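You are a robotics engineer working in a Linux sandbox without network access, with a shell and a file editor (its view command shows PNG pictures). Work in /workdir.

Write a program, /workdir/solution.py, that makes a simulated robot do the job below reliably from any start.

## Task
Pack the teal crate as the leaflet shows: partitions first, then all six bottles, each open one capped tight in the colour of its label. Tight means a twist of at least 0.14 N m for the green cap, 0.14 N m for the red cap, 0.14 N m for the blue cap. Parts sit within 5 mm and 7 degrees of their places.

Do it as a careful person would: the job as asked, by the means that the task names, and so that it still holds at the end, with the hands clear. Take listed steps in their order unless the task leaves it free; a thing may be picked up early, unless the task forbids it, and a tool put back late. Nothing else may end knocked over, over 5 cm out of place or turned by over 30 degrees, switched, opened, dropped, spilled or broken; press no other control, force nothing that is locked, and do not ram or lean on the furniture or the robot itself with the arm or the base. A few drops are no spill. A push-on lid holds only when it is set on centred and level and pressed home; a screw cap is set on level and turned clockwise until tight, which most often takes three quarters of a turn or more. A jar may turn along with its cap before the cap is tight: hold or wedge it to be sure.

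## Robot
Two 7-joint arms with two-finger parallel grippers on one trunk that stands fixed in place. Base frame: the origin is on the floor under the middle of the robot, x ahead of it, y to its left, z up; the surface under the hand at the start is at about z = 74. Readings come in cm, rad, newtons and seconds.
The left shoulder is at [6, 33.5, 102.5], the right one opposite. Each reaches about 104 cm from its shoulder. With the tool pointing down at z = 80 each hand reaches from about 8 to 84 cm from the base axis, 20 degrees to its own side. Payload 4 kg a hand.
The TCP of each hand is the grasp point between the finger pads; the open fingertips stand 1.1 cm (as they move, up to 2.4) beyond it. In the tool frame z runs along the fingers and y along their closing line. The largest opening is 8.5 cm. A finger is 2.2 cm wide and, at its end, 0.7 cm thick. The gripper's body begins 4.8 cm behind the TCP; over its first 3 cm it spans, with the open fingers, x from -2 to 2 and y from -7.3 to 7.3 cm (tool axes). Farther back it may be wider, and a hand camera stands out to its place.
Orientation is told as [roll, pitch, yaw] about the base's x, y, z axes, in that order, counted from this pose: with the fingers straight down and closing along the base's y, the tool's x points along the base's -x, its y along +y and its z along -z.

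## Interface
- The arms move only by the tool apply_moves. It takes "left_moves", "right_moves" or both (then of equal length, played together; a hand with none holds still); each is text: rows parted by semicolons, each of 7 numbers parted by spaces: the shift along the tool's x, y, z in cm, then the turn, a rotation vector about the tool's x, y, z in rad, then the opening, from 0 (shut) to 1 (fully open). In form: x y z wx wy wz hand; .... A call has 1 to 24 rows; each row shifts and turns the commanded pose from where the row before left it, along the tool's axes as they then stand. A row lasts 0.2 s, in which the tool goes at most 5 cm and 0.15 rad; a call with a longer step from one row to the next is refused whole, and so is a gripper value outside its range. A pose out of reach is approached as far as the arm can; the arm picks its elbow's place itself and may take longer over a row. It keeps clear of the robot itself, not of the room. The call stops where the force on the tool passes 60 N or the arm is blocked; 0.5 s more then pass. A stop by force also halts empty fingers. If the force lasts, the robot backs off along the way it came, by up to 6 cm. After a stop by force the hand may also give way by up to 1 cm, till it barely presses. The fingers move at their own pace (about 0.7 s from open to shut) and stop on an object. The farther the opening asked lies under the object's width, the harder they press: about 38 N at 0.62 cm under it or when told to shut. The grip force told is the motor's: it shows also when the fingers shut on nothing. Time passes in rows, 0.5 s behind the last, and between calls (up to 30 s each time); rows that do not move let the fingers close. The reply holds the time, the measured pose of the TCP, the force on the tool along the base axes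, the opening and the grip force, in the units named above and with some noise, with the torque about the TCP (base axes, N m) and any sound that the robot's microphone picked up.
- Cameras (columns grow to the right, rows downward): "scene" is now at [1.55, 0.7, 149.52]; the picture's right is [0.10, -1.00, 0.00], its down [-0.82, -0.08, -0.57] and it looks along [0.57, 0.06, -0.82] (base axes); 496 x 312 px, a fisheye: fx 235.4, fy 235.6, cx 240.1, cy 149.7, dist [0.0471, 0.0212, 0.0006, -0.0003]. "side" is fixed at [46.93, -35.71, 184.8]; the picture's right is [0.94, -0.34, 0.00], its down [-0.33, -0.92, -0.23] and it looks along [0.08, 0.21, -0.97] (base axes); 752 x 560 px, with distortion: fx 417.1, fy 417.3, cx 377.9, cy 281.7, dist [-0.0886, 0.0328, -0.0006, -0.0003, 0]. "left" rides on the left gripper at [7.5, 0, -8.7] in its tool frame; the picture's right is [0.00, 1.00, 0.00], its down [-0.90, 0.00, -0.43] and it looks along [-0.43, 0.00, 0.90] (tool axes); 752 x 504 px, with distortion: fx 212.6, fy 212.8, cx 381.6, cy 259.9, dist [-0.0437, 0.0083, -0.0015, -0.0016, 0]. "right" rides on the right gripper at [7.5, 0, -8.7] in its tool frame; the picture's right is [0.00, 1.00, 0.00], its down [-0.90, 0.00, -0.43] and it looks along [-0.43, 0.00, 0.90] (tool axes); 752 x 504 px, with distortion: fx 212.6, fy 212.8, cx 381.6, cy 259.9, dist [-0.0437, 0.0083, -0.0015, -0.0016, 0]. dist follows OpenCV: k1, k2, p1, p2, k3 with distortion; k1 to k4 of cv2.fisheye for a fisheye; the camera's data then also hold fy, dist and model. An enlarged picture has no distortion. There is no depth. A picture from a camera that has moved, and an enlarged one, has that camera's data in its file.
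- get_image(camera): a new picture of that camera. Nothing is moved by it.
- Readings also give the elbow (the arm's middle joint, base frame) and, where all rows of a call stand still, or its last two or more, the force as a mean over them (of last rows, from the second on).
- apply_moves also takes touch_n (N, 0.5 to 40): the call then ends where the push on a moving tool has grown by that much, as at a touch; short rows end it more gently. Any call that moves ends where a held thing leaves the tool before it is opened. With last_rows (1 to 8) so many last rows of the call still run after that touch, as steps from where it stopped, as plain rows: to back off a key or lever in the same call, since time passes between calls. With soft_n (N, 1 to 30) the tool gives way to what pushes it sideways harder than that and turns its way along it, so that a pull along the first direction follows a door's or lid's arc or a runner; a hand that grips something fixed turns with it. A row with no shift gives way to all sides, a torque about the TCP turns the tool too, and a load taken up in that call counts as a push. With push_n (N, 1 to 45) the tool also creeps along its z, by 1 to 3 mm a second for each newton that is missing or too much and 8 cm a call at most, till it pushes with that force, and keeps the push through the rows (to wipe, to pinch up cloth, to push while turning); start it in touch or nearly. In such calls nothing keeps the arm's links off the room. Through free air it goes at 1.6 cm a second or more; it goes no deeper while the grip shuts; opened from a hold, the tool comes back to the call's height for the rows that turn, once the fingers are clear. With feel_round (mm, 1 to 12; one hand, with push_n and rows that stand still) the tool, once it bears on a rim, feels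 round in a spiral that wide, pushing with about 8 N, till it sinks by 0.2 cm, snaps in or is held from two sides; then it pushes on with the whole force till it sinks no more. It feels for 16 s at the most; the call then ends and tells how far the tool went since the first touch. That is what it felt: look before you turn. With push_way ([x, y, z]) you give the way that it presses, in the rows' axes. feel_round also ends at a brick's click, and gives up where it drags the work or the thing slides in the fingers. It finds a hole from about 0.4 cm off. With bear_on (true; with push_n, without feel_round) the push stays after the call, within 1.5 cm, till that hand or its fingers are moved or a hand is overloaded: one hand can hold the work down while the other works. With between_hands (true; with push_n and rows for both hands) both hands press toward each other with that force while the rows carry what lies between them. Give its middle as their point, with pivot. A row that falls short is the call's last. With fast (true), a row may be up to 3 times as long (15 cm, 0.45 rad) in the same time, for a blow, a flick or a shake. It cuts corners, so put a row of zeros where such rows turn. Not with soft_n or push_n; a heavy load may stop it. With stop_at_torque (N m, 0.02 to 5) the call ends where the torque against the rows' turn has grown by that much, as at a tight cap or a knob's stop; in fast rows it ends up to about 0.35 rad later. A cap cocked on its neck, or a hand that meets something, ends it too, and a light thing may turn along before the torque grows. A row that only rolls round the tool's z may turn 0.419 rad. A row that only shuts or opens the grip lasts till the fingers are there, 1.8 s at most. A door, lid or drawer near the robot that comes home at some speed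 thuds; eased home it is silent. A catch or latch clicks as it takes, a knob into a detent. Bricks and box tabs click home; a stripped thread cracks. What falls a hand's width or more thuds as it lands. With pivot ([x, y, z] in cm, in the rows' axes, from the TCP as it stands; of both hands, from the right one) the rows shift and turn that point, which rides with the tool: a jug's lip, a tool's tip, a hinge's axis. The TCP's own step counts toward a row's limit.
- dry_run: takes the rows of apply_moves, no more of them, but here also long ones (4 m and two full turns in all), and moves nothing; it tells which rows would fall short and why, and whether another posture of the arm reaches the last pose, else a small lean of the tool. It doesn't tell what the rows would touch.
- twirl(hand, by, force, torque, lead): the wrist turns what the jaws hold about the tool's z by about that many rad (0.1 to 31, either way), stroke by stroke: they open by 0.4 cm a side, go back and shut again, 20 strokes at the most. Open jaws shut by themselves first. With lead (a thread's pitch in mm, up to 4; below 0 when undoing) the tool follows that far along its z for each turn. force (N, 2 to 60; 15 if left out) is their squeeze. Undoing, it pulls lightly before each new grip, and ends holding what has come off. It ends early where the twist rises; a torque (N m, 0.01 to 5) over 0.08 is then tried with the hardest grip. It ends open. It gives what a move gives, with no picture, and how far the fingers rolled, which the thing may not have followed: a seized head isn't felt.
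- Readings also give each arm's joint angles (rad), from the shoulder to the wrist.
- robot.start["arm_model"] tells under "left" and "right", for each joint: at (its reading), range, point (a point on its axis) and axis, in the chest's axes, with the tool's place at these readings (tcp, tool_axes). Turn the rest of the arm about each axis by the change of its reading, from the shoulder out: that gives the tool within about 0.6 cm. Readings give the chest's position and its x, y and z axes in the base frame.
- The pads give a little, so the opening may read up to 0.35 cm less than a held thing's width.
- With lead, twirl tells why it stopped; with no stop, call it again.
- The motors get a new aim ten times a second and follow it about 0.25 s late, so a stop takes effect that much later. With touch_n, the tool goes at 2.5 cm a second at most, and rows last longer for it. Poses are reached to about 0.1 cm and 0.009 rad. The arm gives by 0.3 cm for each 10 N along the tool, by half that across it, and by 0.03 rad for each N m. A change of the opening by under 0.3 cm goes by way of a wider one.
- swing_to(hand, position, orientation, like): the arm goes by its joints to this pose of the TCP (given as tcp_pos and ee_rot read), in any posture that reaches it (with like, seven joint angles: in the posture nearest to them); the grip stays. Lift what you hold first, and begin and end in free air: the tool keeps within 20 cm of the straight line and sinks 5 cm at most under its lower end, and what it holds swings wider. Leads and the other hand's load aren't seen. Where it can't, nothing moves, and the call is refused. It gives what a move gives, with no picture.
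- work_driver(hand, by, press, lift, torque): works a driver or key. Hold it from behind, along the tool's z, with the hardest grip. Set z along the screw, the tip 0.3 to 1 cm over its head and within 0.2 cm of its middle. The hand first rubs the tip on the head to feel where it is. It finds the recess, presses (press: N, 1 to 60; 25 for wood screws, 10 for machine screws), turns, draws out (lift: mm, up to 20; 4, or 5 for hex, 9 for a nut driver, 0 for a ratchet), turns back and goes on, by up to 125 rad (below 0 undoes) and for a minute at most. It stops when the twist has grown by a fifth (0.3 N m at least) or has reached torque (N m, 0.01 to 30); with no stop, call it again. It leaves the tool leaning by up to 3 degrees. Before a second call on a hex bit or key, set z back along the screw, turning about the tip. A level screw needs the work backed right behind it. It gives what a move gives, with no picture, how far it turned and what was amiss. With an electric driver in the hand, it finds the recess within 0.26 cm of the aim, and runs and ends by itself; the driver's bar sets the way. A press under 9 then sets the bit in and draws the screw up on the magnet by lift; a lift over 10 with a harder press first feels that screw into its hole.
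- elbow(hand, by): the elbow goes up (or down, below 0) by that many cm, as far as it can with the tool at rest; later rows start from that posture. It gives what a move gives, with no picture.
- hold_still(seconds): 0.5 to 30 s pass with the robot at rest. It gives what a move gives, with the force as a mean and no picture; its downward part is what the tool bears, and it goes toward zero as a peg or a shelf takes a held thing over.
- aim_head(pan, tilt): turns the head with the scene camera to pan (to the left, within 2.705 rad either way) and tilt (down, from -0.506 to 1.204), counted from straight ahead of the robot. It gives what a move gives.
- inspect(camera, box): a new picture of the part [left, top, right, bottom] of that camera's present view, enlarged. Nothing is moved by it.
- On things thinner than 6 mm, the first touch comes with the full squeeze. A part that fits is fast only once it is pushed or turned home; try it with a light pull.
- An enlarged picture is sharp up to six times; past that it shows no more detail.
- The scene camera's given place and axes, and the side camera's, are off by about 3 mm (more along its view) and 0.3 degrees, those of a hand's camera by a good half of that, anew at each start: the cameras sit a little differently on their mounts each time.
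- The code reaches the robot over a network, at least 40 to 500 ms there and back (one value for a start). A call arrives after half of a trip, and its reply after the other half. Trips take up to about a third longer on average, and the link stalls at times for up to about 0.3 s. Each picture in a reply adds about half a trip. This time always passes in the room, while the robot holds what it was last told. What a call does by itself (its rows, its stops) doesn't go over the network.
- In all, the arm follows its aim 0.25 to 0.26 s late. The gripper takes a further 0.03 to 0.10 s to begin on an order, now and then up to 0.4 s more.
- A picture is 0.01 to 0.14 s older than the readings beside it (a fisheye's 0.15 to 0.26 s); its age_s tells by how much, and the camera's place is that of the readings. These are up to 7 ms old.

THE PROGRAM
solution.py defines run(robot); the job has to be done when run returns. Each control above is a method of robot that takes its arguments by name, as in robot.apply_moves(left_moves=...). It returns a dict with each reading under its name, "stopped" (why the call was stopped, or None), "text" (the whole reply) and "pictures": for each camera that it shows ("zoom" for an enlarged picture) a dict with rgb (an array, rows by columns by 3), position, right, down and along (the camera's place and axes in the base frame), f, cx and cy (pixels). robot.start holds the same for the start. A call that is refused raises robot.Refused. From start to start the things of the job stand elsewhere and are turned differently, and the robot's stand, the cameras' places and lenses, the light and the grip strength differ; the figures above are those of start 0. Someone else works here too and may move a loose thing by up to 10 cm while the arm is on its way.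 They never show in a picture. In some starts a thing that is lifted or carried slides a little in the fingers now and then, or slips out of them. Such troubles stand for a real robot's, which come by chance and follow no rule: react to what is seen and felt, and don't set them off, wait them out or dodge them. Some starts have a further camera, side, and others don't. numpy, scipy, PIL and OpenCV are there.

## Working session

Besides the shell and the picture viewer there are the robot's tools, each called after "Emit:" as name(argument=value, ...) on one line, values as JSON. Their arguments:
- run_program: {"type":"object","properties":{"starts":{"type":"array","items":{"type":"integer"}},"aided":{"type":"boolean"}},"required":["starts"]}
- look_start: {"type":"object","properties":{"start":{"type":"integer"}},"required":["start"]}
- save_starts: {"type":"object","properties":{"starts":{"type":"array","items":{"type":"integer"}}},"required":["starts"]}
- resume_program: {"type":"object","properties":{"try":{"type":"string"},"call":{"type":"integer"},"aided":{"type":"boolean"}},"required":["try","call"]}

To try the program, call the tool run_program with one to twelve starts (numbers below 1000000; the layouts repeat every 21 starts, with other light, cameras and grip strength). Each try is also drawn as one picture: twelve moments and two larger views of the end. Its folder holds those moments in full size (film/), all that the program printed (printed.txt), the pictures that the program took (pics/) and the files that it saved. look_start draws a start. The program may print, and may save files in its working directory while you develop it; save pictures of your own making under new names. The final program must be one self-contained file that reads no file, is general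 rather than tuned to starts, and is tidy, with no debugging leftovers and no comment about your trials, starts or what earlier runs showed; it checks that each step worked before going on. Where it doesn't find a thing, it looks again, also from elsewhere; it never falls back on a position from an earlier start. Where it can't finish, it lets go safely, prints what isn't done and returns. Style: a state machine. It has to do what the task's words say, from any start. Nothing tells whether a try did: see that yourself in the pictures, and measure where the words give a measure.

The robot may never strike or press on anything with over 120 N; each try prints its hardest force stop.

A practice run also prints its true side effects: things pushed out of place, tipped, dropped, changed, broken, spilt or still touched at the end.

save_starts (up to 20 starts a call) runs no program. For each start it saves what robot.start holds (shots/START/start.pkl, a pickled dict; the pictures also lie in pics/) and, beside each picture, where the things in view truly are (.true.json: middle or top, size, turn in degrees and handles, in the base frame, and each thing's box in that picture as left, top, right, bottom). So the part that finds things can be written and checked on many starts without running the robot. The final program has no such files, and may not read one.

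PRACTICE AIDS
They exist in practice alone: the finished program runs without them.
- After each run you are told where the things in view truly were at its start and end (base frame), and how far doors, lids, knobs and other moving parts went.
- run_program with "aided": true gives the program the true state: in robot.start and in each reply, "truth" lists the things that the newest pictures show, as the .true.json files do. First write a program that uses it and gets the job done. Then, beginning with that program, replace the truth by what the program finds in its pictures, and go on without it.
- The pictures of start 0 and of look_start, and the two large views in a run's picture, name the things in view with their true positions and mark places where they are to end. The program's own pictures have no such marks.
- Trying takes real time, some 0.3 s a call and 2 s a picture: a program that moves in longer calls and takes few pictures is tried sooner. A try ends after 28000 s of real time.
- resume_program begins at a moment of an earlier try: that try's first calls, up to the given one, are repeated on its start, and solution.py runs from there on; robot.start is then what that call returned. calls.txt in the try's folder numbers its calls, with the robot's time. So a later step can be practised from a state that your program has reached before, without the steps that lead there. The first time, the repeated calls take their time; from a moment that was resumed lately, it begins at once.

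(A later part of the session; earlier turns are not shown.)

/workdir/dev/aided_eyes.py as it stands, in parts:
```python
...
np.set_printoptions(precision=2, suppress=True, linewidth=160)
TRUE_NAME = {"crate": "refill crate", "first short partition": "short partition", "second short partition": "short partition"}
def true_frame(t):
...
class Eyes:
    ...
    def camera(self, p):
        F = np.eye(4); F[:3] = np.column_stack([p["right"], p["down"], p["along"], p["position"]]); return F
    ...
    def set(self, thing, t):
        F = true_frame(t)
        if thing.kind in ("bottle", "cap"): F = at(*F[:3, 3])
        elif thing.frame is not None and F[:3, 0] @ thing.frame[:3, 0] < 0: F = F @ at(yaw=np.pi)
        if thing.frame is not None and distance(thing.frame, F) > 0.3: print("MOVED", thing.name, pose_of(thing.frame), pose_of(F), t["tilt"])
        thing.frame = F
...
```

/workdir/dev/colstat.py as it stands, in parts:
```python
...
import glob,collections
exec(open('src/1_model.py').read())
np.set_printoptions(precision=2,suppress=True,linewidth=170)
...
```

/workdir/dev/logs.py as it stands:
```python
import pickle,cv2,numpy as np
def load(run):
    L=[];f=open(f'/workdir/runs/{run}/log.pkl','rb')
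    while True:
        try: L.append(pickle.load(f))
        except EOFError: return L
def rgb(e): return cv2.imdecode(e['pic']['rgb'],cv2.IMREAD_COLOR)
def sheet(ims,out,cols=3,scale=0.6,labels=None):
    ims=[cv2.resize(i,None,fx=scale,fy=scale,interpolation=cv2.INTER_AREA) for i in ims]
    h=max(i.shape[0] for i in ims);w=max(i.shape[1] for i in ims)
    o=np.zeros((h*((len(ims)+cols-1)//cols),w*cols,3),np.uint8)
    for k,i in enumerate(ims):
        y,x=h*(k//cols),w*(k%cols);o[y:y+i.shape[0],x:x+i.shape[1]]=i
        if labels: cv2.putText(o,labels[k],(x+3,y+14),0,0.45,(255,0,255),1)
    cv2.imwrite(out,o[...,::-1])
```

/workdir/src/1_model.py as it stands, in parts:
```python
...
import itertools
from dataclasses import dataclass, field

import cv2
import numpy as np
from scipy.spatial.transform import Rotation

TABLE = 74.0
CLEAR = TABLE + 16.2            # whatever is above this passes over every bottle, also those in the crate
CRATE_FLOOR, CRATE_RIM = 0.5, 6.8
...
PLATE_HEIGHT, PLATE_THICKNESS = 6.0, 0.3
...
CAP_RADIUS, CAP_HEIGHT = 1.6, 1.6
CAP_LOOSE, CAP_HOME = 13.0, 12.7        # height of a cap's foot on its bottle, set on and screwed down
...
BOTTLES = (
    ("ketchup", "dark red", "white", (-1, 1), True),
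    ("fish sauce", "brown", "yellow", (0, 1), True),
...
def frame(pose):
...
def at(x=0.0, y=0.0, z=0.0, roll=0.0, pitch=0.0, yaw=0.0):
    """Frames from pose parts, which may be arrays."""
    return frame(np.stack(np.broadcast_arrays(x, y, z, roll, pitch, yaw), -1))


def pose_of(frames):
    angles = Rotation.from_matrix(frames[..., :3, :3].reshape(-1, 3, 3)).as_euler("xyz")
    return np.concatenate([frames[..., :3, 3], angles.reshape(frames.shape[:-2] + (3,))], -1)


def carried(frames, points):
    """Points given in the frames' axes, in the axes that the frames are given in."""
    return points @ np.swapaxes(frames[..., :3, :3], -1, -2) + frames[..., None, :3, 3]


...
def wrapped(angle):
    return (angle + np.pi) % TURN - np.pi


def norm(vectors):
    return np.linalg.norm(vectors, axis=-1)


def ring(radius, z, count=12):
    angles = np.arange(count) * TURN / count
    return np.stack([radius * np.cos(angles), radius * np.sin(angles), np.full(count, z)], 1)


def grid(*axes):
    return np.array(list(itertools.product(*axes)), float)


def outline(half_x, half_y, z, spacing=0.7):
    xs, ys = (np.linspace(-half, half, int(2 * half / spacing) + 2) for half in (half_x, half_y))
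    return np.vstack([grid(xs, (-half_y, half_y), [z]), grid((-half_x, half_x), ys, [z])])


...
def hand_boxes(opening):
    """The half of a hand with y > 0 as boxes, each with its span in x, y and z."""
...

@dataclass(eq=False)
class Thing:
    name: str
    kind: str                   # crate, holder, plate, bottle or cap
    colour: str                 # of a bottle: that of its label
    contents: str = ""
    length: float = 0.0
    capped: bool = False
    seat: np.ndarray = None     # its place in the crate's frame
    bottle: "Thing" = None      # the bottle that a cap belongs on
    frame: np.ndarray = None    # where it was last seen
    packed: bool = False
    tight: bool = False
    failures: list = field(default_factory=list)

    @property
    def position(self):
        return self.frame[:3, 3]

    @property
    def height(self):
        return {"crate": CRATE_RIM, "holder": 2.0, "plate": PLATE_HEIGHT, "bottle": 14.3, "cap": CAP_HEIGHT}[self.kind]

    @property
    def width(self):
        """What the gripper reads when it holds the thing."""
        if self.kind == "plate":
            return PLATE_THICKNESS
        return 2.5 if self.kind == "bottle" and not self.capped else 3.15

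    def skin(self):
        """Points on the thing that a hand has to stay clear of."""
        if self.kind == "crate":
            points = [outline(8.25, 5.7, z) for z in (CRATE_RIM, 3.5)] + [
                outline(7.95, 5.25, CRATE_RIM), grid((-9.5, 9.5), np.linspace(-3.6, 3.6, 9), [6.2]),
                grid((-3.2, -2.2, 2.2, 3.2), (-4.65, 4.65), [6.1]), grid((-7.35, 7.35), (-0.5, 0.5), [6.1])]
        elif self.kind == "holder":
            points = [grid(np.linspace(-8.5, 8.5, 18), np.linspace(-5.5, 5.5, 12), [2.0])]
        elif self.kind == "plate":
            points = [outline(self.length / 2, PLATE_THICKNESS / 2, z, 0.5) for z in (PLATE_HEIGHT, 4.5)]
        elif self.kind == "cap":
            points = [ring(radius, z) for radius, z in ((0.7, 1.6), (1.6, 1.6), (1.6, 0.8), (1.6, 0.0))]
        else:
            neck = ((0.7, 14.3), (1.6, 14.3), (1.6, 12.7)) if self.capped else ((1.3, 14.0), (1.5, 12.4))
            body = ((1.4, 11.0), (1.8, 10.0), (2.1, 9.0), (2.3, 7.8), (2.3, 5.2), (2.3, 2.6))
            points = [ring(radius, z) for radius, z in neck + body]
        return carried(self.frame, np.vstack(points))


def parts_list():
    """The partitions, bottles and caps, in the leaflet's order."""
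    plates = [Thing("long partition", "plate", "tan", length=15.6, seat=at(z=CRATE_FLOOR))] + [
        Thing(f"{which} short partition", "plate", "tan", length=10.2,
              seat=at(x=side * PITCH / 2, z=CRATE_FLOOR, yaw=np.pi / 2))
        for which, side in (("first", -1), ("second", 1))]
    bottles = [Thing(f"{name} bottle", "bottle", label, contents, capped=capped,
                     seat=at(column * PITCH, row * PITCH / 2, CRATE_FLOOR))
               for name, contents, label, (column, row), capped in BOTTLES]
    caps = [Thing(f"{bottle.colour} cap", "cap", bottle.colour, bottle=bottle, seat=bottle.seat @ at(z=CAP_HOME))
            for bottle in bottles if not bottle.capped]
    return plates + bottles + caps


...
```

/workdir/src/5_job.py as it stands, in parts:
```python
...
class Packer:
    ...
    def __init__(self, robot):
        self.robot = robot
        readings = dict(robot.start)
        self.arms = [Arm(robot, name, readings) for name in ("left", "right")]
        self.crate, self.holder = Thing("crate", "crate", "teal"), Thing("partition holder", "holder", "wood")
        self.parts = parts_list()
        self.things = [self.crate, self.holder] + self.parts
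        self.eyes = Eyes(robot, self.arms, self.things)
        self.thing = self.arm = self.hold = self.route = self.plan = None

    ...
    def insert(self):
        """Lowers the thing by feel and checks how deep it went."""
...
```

View /workdir/tmp/a.png

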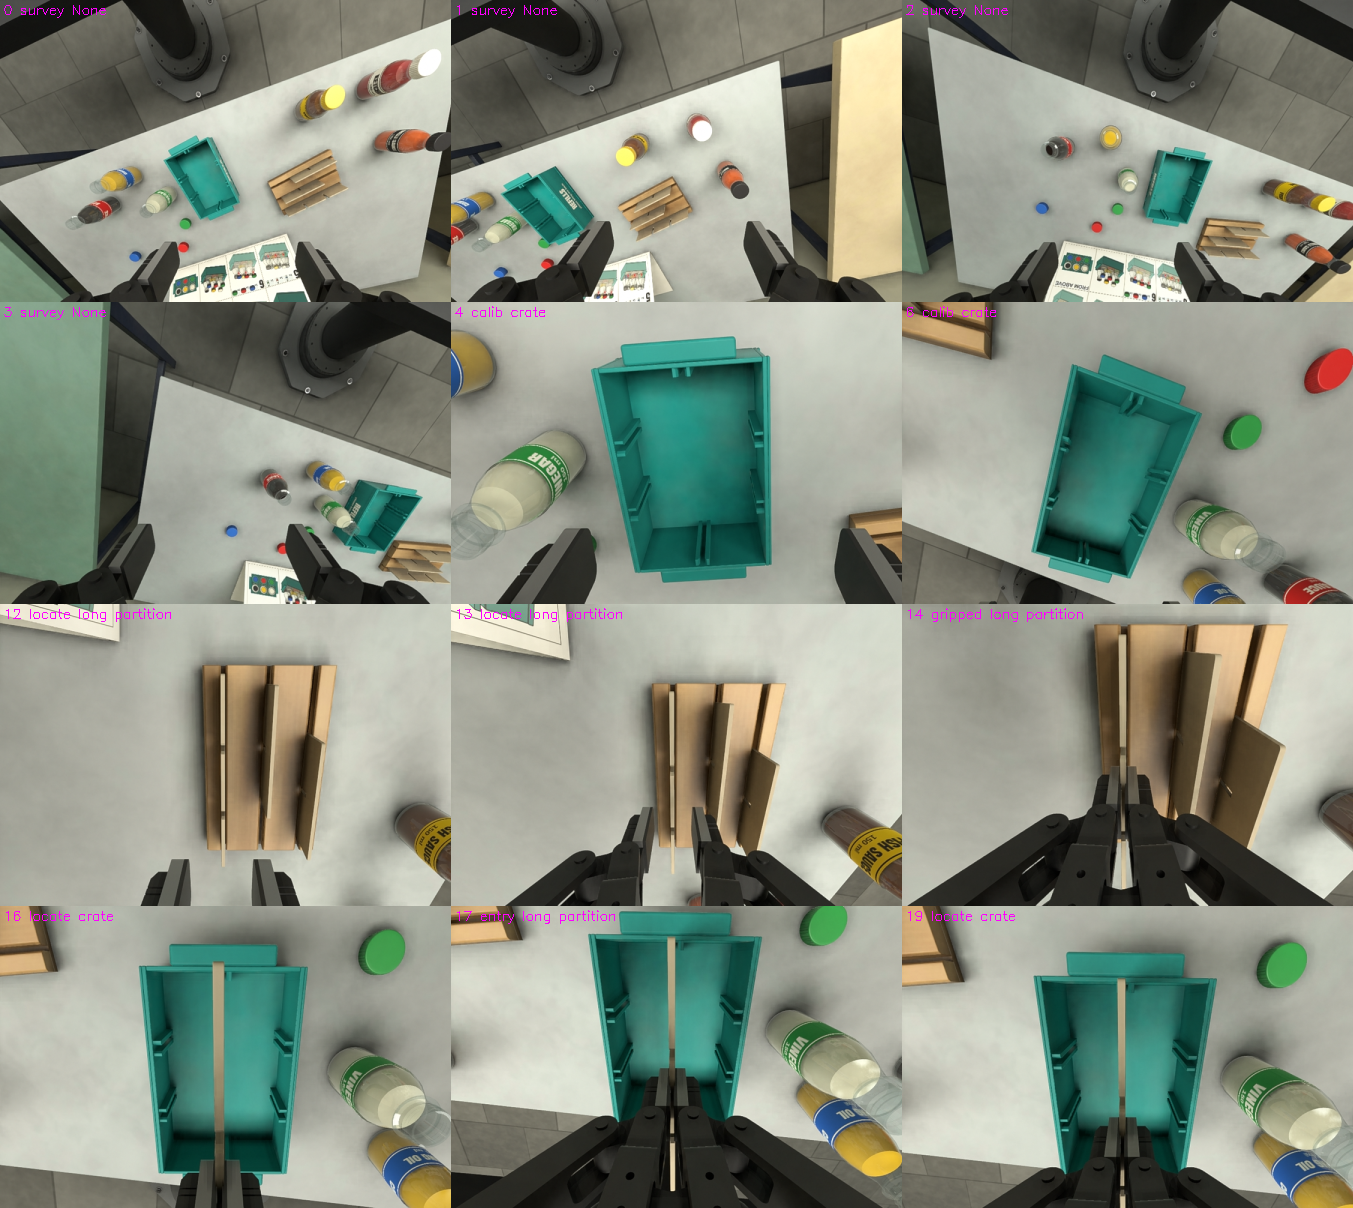

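View /workdir/tmp/b.png

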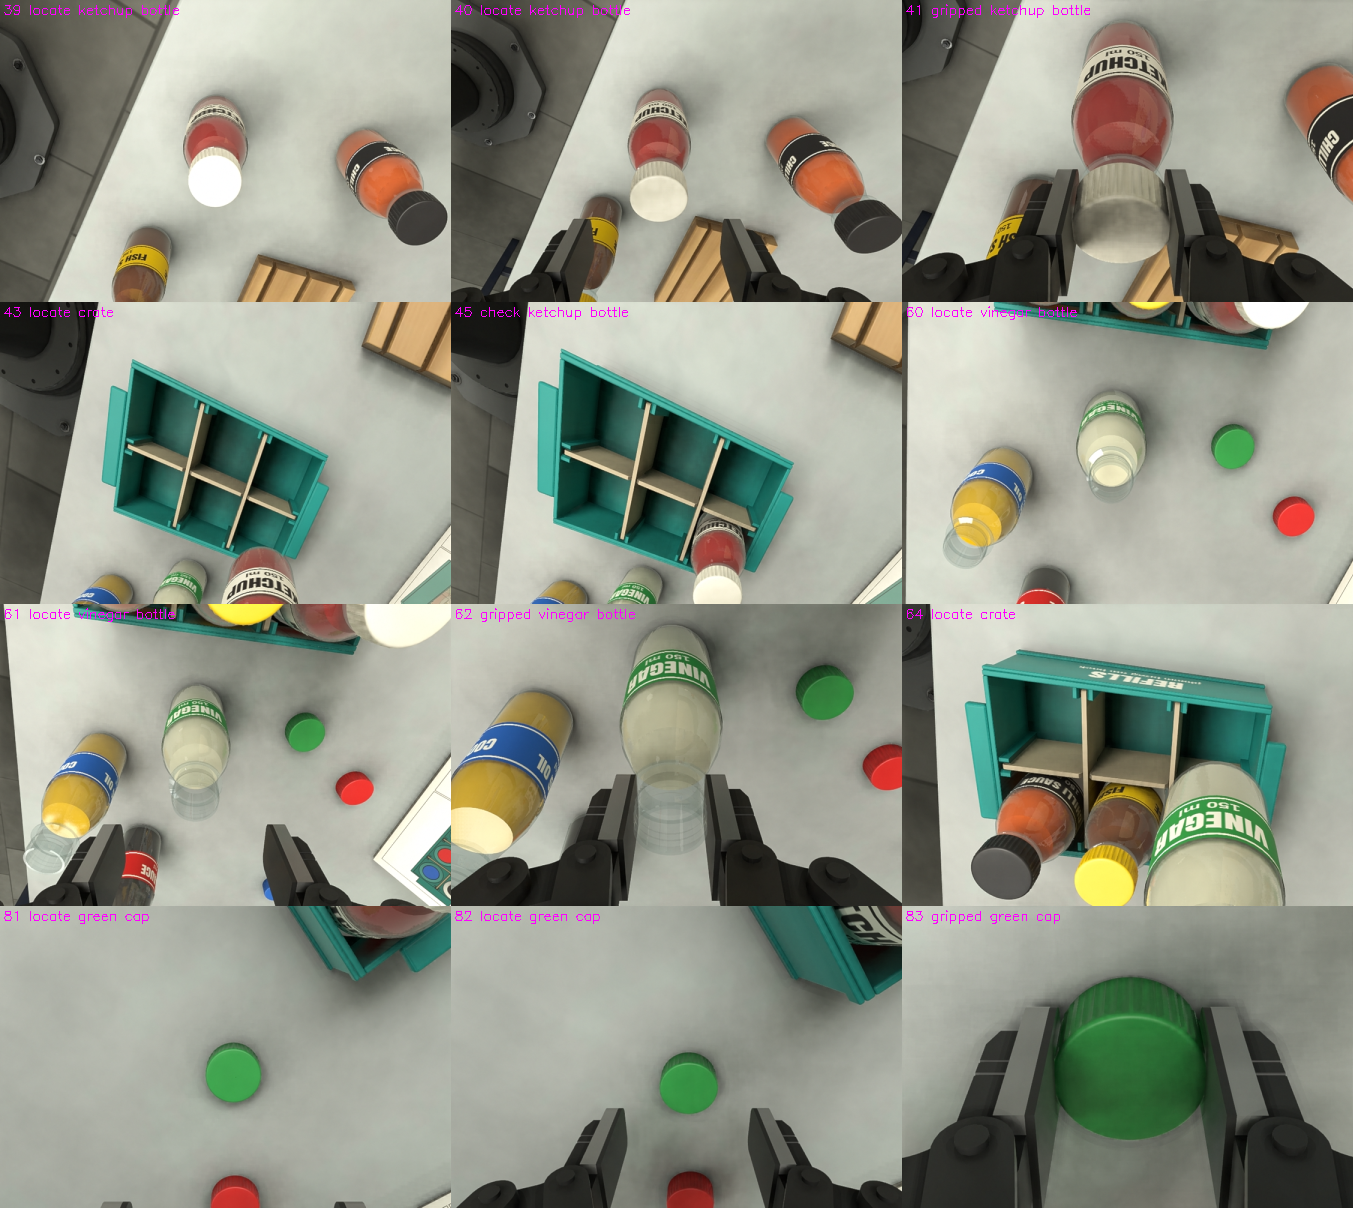

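```bash
cd /workdir && python -c "
import sys; sys.path.insert(0,'dev')
import logs
L=logs.load('015_start1')
def sh(idx,out,cols=3,scale=0.6): logs.sheet([logs.rgb(L[i]) for i in idx],out,cols,scale,[f\"{i} {L[i]['tag']} {L[i]['name']}\" for i in idx])
sh([5,7,64,78],'tmp/a.png',2,1.0)
sh([80,86,88,94,105,106],'tmp/b.png',2,0.9)
L=logs.load('015_start2')
print([(i,e['tag'],e['name']) for i,e in enumerate(L) if e['tag']=='trouble'])
sh([i for i,e in enumerate(L) if e['tag']=='trouble']+[len(L)-1],'tmp/c.png',3,0.6)
"
```

```text
[(42, 'trouble', 'ketchup bottle'), (54, 'trouble', 'fish sauce bottle'), (110, 'trouble', 'blue cap')]
```

View /workdir/tmp/a.png

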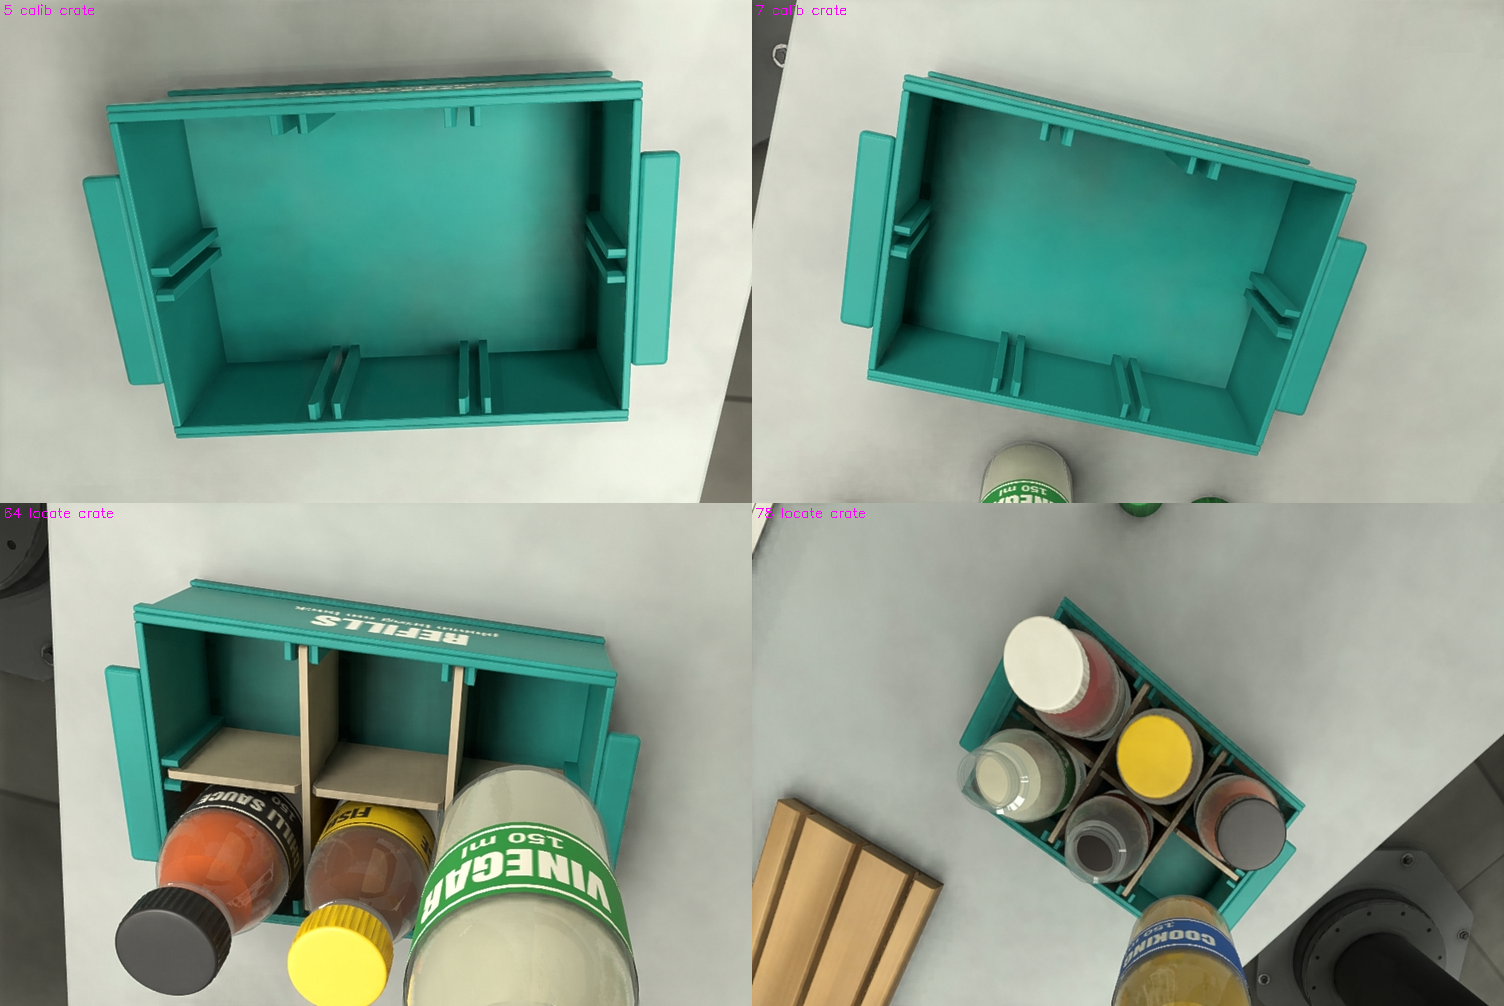

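View /workdir/tmp/b.png

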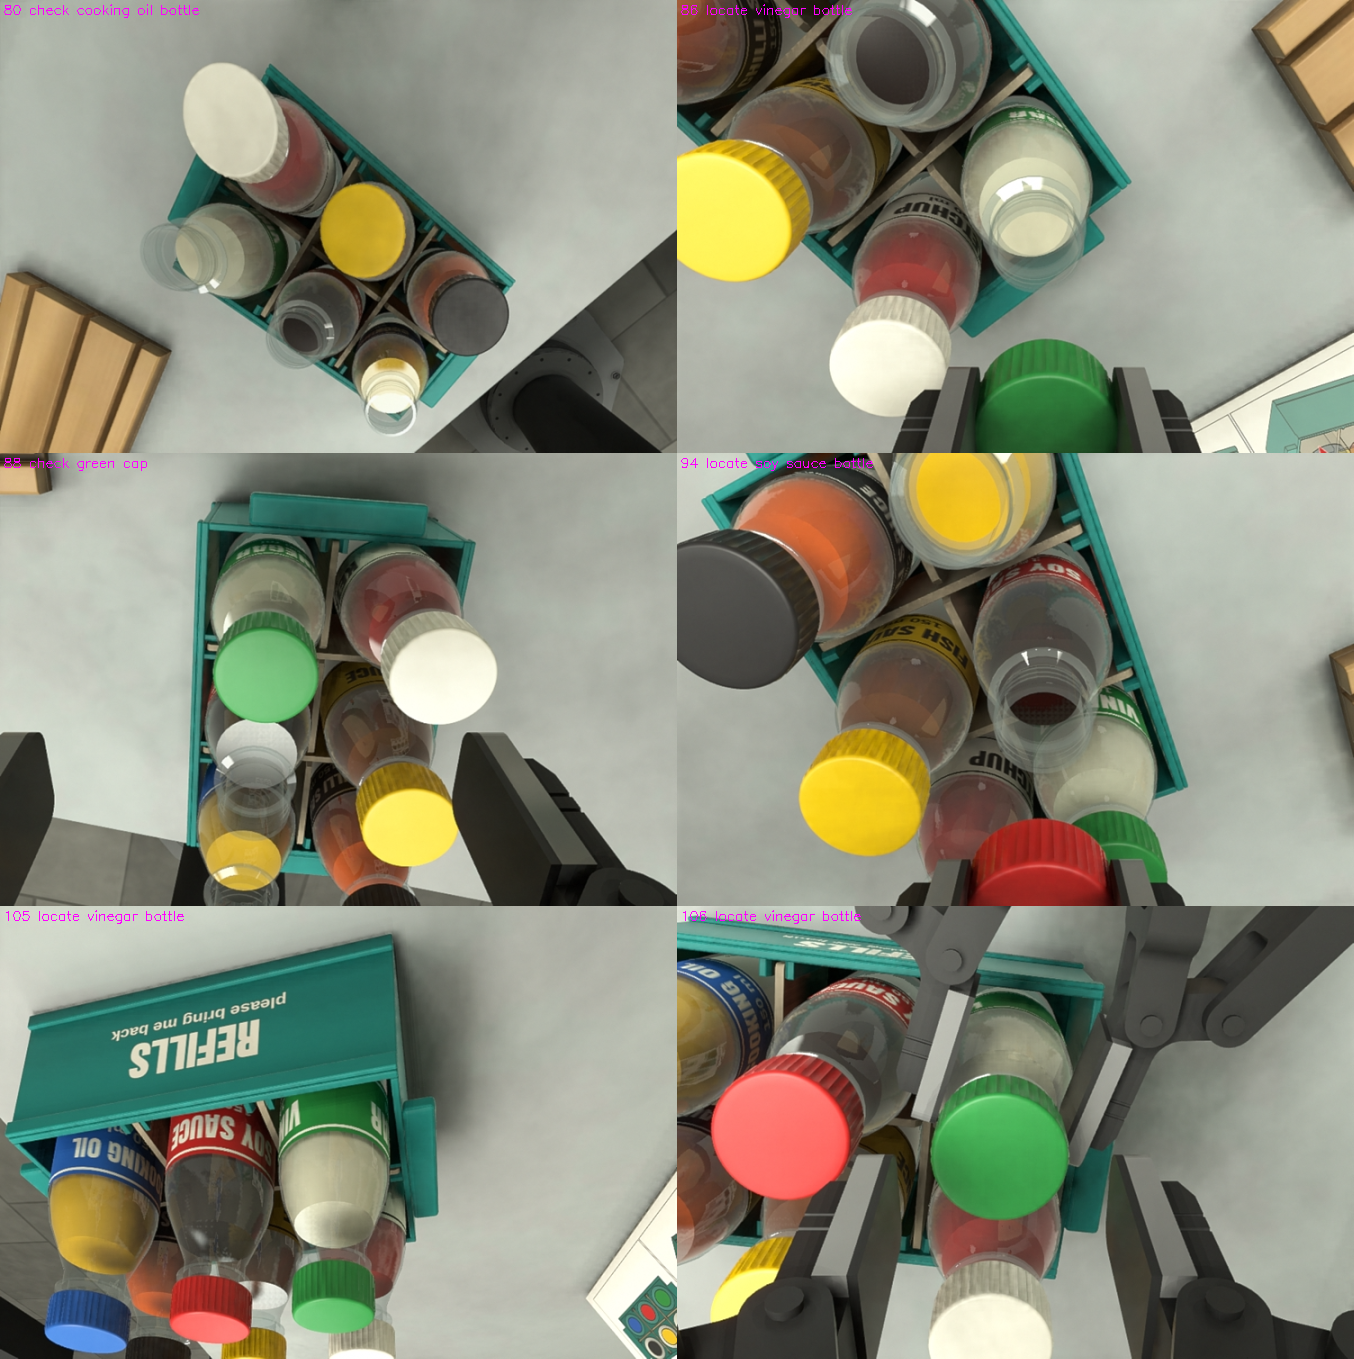

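View /workdir/tmp/c.png

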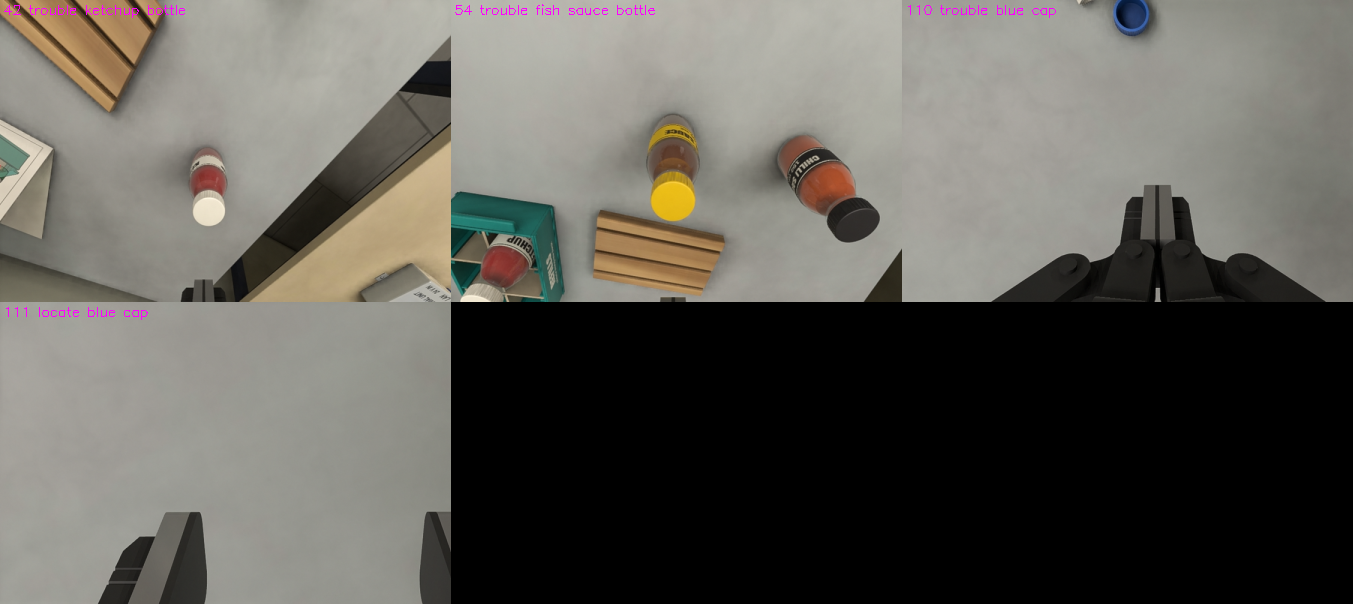

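```bash
cd /workdir && cp -r src src_aided_v1 && python - <<'EOF'
import re
p='src/1_model.py'
s=open(p).read()
s=s.replace('''from dataclasses import dataclass, field

import cv2
import numpy as np
from scipy.spatial.transform import Rotation
''','''from dataclasses import dataclass, field

import cv2
import numpy as np
from scipy import ndimage
from scipy.spatial.transform import Rotation
''')
s=s.replace('''@dataclass(eq=False)
class Thing:''','''@dataclass
class Piece:
    """A convex piece of a thing, of one colour."""
    colour: str
    corners: np.ndarray
    spots: np.ndarray           # points that show its colour
    facing: np.ndarray = None   # the way each spot faces, if another piece may hide it


def block(colour, half_x, half_y, low, high, spacing=3.0):
    spots = [outline(half_x - 0.1, half_y - 0.1, z, spacing) for z in (low, high)]
    return Piece(colour, grid((-half_x, half_x), (-half_y, half_y), (low, high)), np.vstack(spots))


def turned(colour, *profile):
    """A round piece from the radii and heights of its profile."""
    (radius, z), (rise_radius, rise) = np.mean(profile, 0), np.subtract(profile[-1], profile[0])
    return Piece(colour, np.vstack([ring(*point, 48) for point in profile]),
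                 ring(radius, z, 10), ring(1, -rise_radius / rise, 10))


def cap_piece(colour, foot):
    corners = [ring(CAP_RADIUS - edge, foot + z, 48) for edge, z in ((0, 0), (0, CAP_HEIGHT - 0.15), (0.1, CAP_HEIGHT))]
    return Piece(colour, np.vstack(corners), np.vstack([ring(1.25, foot + z, 7) for z in (0.2, CAP_HEIGHT)]))


@dataclass(eq=False)
class Thing:''')
s=s.replace('''    def skin(self):''','''    def pieces(self):
        """What a camera sees of the thing."""
        if self.kind == "crate":
            return [block("teal", 8.25, 5.55, 0.0, CRATE_RIM), block("teal", 9.5, 3.6, 5.4, 6.1),
                    block("teal", 8.25, 5.7, 6.3, 6.75), block("teal", 8.25, 5.7, 0.1, 0.5)]
        if self.kind == "holder":
            return [block("wood", 8.5, 5.5, 0.0, 2.0)]
        if self.kind == "plate":
            return [block("tan", self.length / 2, PLATE_THICKNESS / 2, PLATE_HEIGHT, PLATE_HEIGHT, spacing=0.25)]
        if self.kind == "cap":
            return [cap_piece(self.colour, 0.0)]
        return [turned(self.contents, (2.2, 0.3), (2.2, 4.45)), turned(self.colour, (2.3, 4.45), (2.3, 7.87)),
                turned(self.contents, (2.25, 7.87), (2.05, 9.0), (1.6, 10.35))
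                ] + [cap_piece(self.colour, CAP_HOME)] * self.capped

    def skin(self):''')
open(p,'w').write(s)
EOF
cat > src/3_sight.py <<'EOF'

# ------------------------------------------------------------------------------------------------- sight

# Hue and its tolerance in degrees, then the ranges of saturation and brightness, with the table as white.
COLOURS = {
    "teal": (176, 17, (0.25, 2), (0.1, 2)),
    "green": (129, 20, (0.25, 2), (0.2, 2)),
    "blue": (220, 20, (0.25, 2), (0.2, 2)),
    "red": (0, 10, (0.4, 2), (0.35, 2)),
    "yellow": (51, 12, (0.4, 2), (0.5, 2)),
    "white": (0, 180, (-1, 0.14), (0.75, 3)),
    "black": (0, 180, (-1, 0.14), (-1, 0.48)),
    "dark red": (2, 9, (0.27, 0.65), (0.35, 1.1)),
    "brown": (19, 10, (0.17, 0.48), (0.3, 0.8)),
    "orange": (16, 7, (0.35, 2), (0.55, 2)),
    "cream": (52, 25, (0.07, 0.22), (0.6, 1.5)),
    "gold": (44, 8, (0.3, 0.75), (0.55, 2)),
    "wood": (31, 9, (0.25, 0.55), (0.2, 1.5)),
    "tan": (34, 11, (0.12, 0.27), (0.55, 1.5)),
}


def shades(rgb):
    """Colours as two parts of chroma and a brightness."""
    red, green, blue = np.moveaxis(rgb, -1, 0)
    return red - (green + blue) / 2, 0.866 * (green - blue), np.maximum(np.maximum(red, green), blue)


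def likeness(rgb, colour):
    """From 0 to 1: how well the colours match the named one."""
    def within(value, span, soft):
        return np.clip(np.minimum(value - span[0], span[1] - value) / soft + 0.7, 0, 1)

    hue, tolerance, saturation, brightness = COLOURS[colour]
    reddish, yellowish, bright = shades(rgb)
    off_hue = abs(wrapped(np.arctan2(yellowish, reddish) - np.radians(hue)))
    return (within(np.degrees(off_hue), (-180, tolerance + 2), 8) * within(bright, brightness, 0.15)
            * within(np.hypot(reddish, yellowish) / (bright + 0.1), saturation, 0.06))


def camera_frame(data):
    result = np.eye(4)
    result[:3] = np.column_stack([data["right"], data["down"], data["along"], data["position"]])
    return result


class Picture:
    """An enlarged picture with its camera, and a map of how high the things reach that are in the way."""

    def __init__(self, data, correction):
        self.camera = camera_frame(data) @ correction
        self.focal, self.middle = data["f"], np.array([data["cx"], data["cy"]])
        self.rgb = np.float32(data["rgb"])
        self.size = np.array(self.rgb.shape[1::-1])
        self.robot_cover = self.cover = np.zeros(self.rgb.shape[:2], np.float32)
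        self.maps = {}

    def depth(self, points):
        return (points - self.camera[:3, 3]) @ self.camera[:3, 2]

    def project(self, points):
        local = (points - self.camera[:3, 3]) @ self.camera[:3, :3]
        return local[..., :2] / np.maximum(local[..., 2:], 1) * self.focal + self.middle

    def read(self, image, points):
        """The image's values where the points show, and whether they do show."""
        pixels = np.rint(self.project(points)).astype(int)
        inside = np.clip(pixels, 3, self.size - 4)
        column, row = np.moveaxis(inside, -1, 0)
        return image[row, column], (inside == pixels).all(-1) & (self.cover[row, column] < points[..., 2] + 0.45)

    def covered(self, solids):
        """The map of the robot's cover with that of the given convex solids added."""
        cover = np.zeros_like(self.cover)
        for corners in sorted(solids, key=lambda corners: corners[:, 2].max()):
            if self.depth(corners).max() > 1:
                hull = cv2.convexHull(np.int32(np.clip(self.project(corners), -3e4, 3e4)))
                cv2.fillConvexPoly(cover, hull, corners[:, 2].max())
        return np.maximum(cv2.dilate(cover, np.ones((7, 7))), self.robot_cover)

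    def table_colour(self):
        """The colour of the bare table, or None if too little of it shows."""
        colours, shown = self.read(self.rgb, grid(np.arange(42, 86, 0.7), np.arange(-54, 48, 0.7), [TABLE]))
        bright = colours.mean(1)
        grey = shown & (np.ptp(colours, axis=1) < 0.22 * bright) & (bright > 70)
        if grey.sum() < 25:
            return None
        return np.median(colours[grey & (bright >= np.percentile(bright[grey], 40))], 0)

    def colour_map(self, colour):
        if colour not in self.maps:
            self.maps[colour] = cv2.blur(likeness(self.rgb, colour), (3, 3))
        return self.maps[colour]

    def contour(self, pieces, place):
        """Points on the outlines that show of the pieces, the way out in the picture, and the colour inside."""
        pieces = sorted(pieces, key=lambda piece: norm(carried(place, piece.corners).mean(0) - self.camera[:3, 3]))
        polygons = []
        for piece in pieces:
            pixels = self.project(carried(place, piece.corners))
            order = cv2.convexHull(np.float32(pixels), returnPoints=False)[:, 0]
            sides = np.roll(pixels[order], -1, 0) - pixels[order]
            outwards = sides[:, ::-1] * (1, -1) / (norm(sides)[:, None] + 1e-9)
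            polygons.append((piece.corners[order], norm(sides), outwards, (outwards * pixels[order]).sum(1)))
        found = []
        for index, (corners, lengths, outwards, _) in enumerate(polygons):
            counts = np.clip(lengths // 4, 1, 60).astype(int)
            side = np.repeat(np.arange(len(counts)), counts)
            share = np.concatenate([(np.arange(count) + 0.5) / count for count in counts])[:, None]
            points = corners[side] * (1 - share) + np.roll(corners, -1, 0)[side] * share
            shown = self.read(self.cover, carried(place, points))[1]
            beside = self.project(carried(place, points)) + 0.5 * outwards[side]
            for other, (_, _, normals, limits) in enumerate(polygons):
                if other < index or other > index and pieces[other].colour == pieces[index].colour:
                    shown &= (beside @ normals.T > limits).any(1)
            found.append((points[shown], outwards[side][shown], np.full(shown.sum(), pieces[index].colour)))
        return [np.concatenate(part) for part in zip(*found)]

    def edges(self, pixels, outwards, colours, reach):
        """Along a line across each outline point: how far out each step in colour lies, and how well it fits."""
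        offsets = np.arange(-reach - 5.0, reach + 6)
        lines = pixels[:, None] + offsets[:, None] * outwards[:, None]
        rgb = np.mean([cv2.remap(self.rgb, np.float32(lines + shift * outwards[:, None, ::-1] * (1, -1)), None,
                                 cv2.INTER_LINEAR, borderMode=cv2.BORDER_REPLICATE) for shift in (-1.5, 0, 1.5)], 0)
        reddish, yellowish, bright = shades(rgb)
        slopes = ndimage.gaussian_filter1d([reddish, yellowish, 0.7 * rgb.mean(2)], 1.0, axis=2, order=1)
        step = np.linalg.norm(slopes, axis=0)
        before, after = np.roll(step, 1, 1), np.roll(step, -1, 1)
        peak = (step > before) & (step >= after) & (abs(offsets) <= reach)
        like = np.zeros_like(step)
        for colour in set(colours):
            like[colours == colour] = likeness(rgb[colours == colour], colour)
        like = ndimage.uniform_filter1d(like, 3, axis=1)
        leaves = np.clip(np.roll(like, 3, 1) - np.roll(like, -3, 1), 0, 1)
        contrast = (step / (bright + 0.2)) ** 2
        return (offsets + peak * (after - before) / (2 * (2 * step - before - after) + 1e-9),
                peak * contrast / (contrast + 0.02 ** 2) * (0.3 + 0.7 * leaves))


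def colour_scores(pieces, frames, pictures):
    """From 0 to 1 for each frame: how well the pictures show the pieces' colours there."""
    scores = []
    for piece in pieces:
        points = carried(frames, piece.spots)
        matches, count = np.zeros((2, len(frames)))
        for picture in pictures:
            like, shown = picture.read(picture.colour_map(piece.colour), points)
            if piece.facing is not None:
                ray = picture.camera[:3, 3] - points
                shown &= (piece.facing @ np.swapaxes(frames[:, :3, :3], 1, 2) * ray).sum(2) > 0.15 * norm(ray)
            matches, count = matches + (like * shown).sum(1), count + shown.sum(1)
        scores.append((matches + 0.2) / (count + 0.6 + 0.05 * len(piece.spots)))
    return np.mean(scores, 0)


@dataclass
class Fit:
    change: np.ndarray
    error: np.ndarray           # of each part of the change
    quality: float              # from 0 to 1: how much of the outline lies on fitting edges
    points: int


def align(pieces, pictures, place, spread):
    """Lays the pieces' outlines on the pictures' edges.

    place(change, picture) gives the pieces' frame after a change, whose parts may be off by the given spread.
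    """
    spread = np.array(spread, float)
    free = np.diag(spread)[spread > 0]
    amounts, fit = np.zeros(len(free)), Fit(0 * spread, spread, 0.0, 0)
    for share in (1.0, 0.15):
        lines = []
        for picture in pictures:
            now = place(amounts @ free, picture)
            points, outwards, colours = picture.contour(pieces, now)
            if len(points):
                pixels = picture.project(carried(now, points))
                moved = [picture.project(carried(place(amounts @ free + step / 100, picture), points)) for step in free]
                lines.append((picture, pixels, outwards, colours, 100 * ((moved - pixels) * outwards).sum(2).T))
        if not lines:
            break
        slopes = np.vstack([line[-1] for line in lines])
        reach = int(np.clip(2 * share * norm(slopes).max(), 4, 70))
        offsets, strength = map(np.vstack, zip(*[line[0].edges(*line[1:4], reach) for line in lines]))
        width = max(reach / 12, 1.0)
        step = best_guess(slopes, strength, width) if share == 1 else 0 * amounts
        for sigma in np.geomspace(width + 1, 1.0, 6):
            match = strength * np.exp(-0.5 * ((offsets - (slopes @ step)[:, None]) / sigma) ** 2)
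            weights = match / (match.sum(1, keepdims=True) + 0.3) / 4
            certainty = (slopes.T * weights.sum(1)) @ slopes + np.eye(len(free))
            step = np.linalg.solve(certainty, slopes.T @ (weights * offsets).sum(1) - amounts)
        amounts = amounts + step
        fit = Fit(amounts @ free, np.sqrt(np.diag(np.linalg.inv(certainty))) @ free, match.max(1).mean(), len(slopes))
    return fit


def best_guess(slopes, strength, width):
    """Out of many changes, the one that brings most outline points onto edges."""
    table = ndimage.gaussian_filter1d(ndimage.maximum_filter1d(strength, int(2 * width) | 1, axis=1), width, axis=1)
    guesses = np.random.default_rng(0).normal(size=(1500, slopes.shape[1])) * np.linspace(0, 1.2, 1500)[:, None] ** 0.5
    columns = np.clip(np.rint(slopes @ guesses.T).astype(int) + table.shape[1] // 2, 0, table.shape[1] - 1)
    return guesses[(np.take_along_axis(table, columns, 1).sum(0) - 0.3 * norm(guesses) ** 2).argmax()]
EOF
cat > dev/vis.py <<'EOF'
import sys;sys.path.insert(0,'/workdir/dev');sys.path.insert(0,'/workdir')
import logs,time,copy
exec(''.join(open(f'/workdir/src/{f}.py').read() for f in('1_model','3_sight')))
np.set_printoptions(precision=2,suppress=True,linewidth=170)
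def solids(thing): return [carried(thing.frame,p.corners) for p in thing.pieces()]
def hand_solids(pose,width):
    return [carried(frame(pose),grid(*b)*(1,s,1)) for b in hand_boxes(width)[:4] for s in(1,-1)]
def things_of(e):
    T=[Thing('crate','crate','teal'),Thing('partition holder','holder','wood')]+parts_list()
    for t in T: t.frame,t.packed,t.capped=e['belief'][t.name]
    for t in T:
        if t.kind=='cap' and t.packed: t.frame=t.frame
    return {t.name:t for t in T}
TRUE_NAME={"crate":"refill crate","first short partition":"short partition","second short partition":"short partition"}
def true_of(e,thing,near=None):
    c=[t for t in e['seen'] if t['name']==TRUE_NAME.get(thing.name,thing.name)]
    near=thing.position if near is None else near
    t=min(c,key=lambda t:norm(np.subtract(t['centre'],near)))
    F=at(*t['centre'][:2],t['centre'][2]-t['size'][2]/2,yaw=np.radians(t['yaw']))
    if thing.kind in('bottle','cap'): F=at(*F[:3,3])
    elif thing.frame is not None and F[:3,0]@thing.frame[:3,0]<0: F=F@at(yaw=np.pi)
    if abs(F[2,3]-74)<0.08: F[2,3]=74
    return F
LAST={}
def picture(e,corr=None):
    d=dict(e['pic']);d['rgb']=logs.rgb(e)
    p=Picture(d,np.eye(4) if corr is None else corr[e['arm']]);p.raw=d['rgb']
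    p.robot_cover=p.cover=np.where(p.covered(hand_solids(e['hand'],e['width']))>0,1e3,0).astype(np.float32)
    g=p.table_colour()
    if g is None: g=LAST[e['arm']]
    LAST[e['arm']]=g;p.rgb/=g
    return p
def draw(p,pieces,F,col=(255,0,255),im=None):
    im=p.raw.copy() if im is None else im
    P,o,c=p.contour(pieces,F)
    for u in p.project(carried(F,P)): cv2.circle(im,(int(u[0]*16),int(u[1]*16)),10,col,-1,cv2.LINE_AA,4)
    return im
def calibrate(L,arm,pieces=None,verbose=True):
    E=[e for e in L if e['tag']=='calib' and e['arm']==arm];P=[picture(e) for e in E];T=things_of(E[0]);c=T['crate']
    for p in P: p.cover=p.covered([s for t in T.values() if t is not c for s in solids(t)])
    place=lambda d,p:p.camera@np.linalg.inv(frame(d[6:]))@np.linalg.inv(p.camera)@c.frame@frame(d[:6])
    t=time.time();f=align(pieces or c.pieces(),P,place,[.1,.1,0,0,0,.01]+[.17]*3+[.003]*3)
    if verbose: print(arm,'crate',pose_of(c.frame@frame(f.change[:6])),'cam',f.change[6:9],np.degrees(f.change[9:]),'err',f.error[6:9],np.degrees(f.error[9:]),round(f.quality,2),f.points,round(time.time()-t,2))
    return frame(f.change[6:]),P,place,f
EOF
cat > dev/v1.py <<'EOF'
from vis import *
for r in ['014_start0','015_start0','015_start1','015_start2']:
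    L=logs.load(r);print(r)
    for a in('left','right'): C,P,place,f=calibrate(L,a)
c=Thing('crate','crate','teal')
logs.sheet([draw(p,c.pieces(),place(f.change,p)) for p in P],'tmp/a.png',2,1.0)
EOF
python dev/v1.py
```

```text
014_start0
left crate [55.83 -2.98 74.    0.    0.    2.45] cam [-0.06  0.16 -0.05] [-0.1   0.19  0.04] err [0.04 0.04 0.02] [0.08 0.09 0.13] 0.67 1123 0.17
right crate [55.9  -3.02 74.    0.    0.    2.45] cam [-0.   -0.05 -0.2 ] [-0.18  0.02  0.03] err [0.04 0.04 0.01] [0.08 0.09 0.12] 0.66 1205 0.16
015_start0
left crate [55.83 -2.99 74.    0.    0.    2.46] cam [-0.04  0.16 -0.05] [-0.08  0.18 -0.03] err [0.04 0.04 0.02] [0.08 0.09 0.13] 0.67 1121 0.14
right crate [55.89 -3.02 74.    0.    0.    2.45] cam [-0.02 -0.06 -0.21] [-0.23  0.02  0.07] err [0.04 0.04 0.01] [0.08 0.09 0.12] 0.67 1254 0.14
015_start1
left crate [55.84  3.57 74.    0.    0.   -3.01] cam [ 0.16  0.32 -0.2 ] [ 0.3   0.13 -0.16] err [0.04 0.03 0.01] [0.06 0.08 0.12] 0.43 1210 0.16
right crate [55.71  3.57 74.    0.    0.   -3.01] cam [-0.03  0.14 -0.28] [-0.07 -0.12  0.21] err [0.04 0.04 0.01] [0.07 0.09 0.13] 0.62 1192 0.12
015_start2
left crate [67.85 -1.97 74.    0.    0.    2.96] cam [ 0.17 -0.04 -0.37] [-0.38  0.05  0.12] err [0.04 0.04 0.02] [0.07 0.08 0.07] 0.62 1164 0.11
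right crate [67.93 -1.97 74.    0.    0.    2.96] cam [-0.03 -0.14 -0.36] [-0.19  0.02  0.29] err [0.04 0.04 0.01] [0.07 0.08 0.09] 0.6 1196 0.11
```

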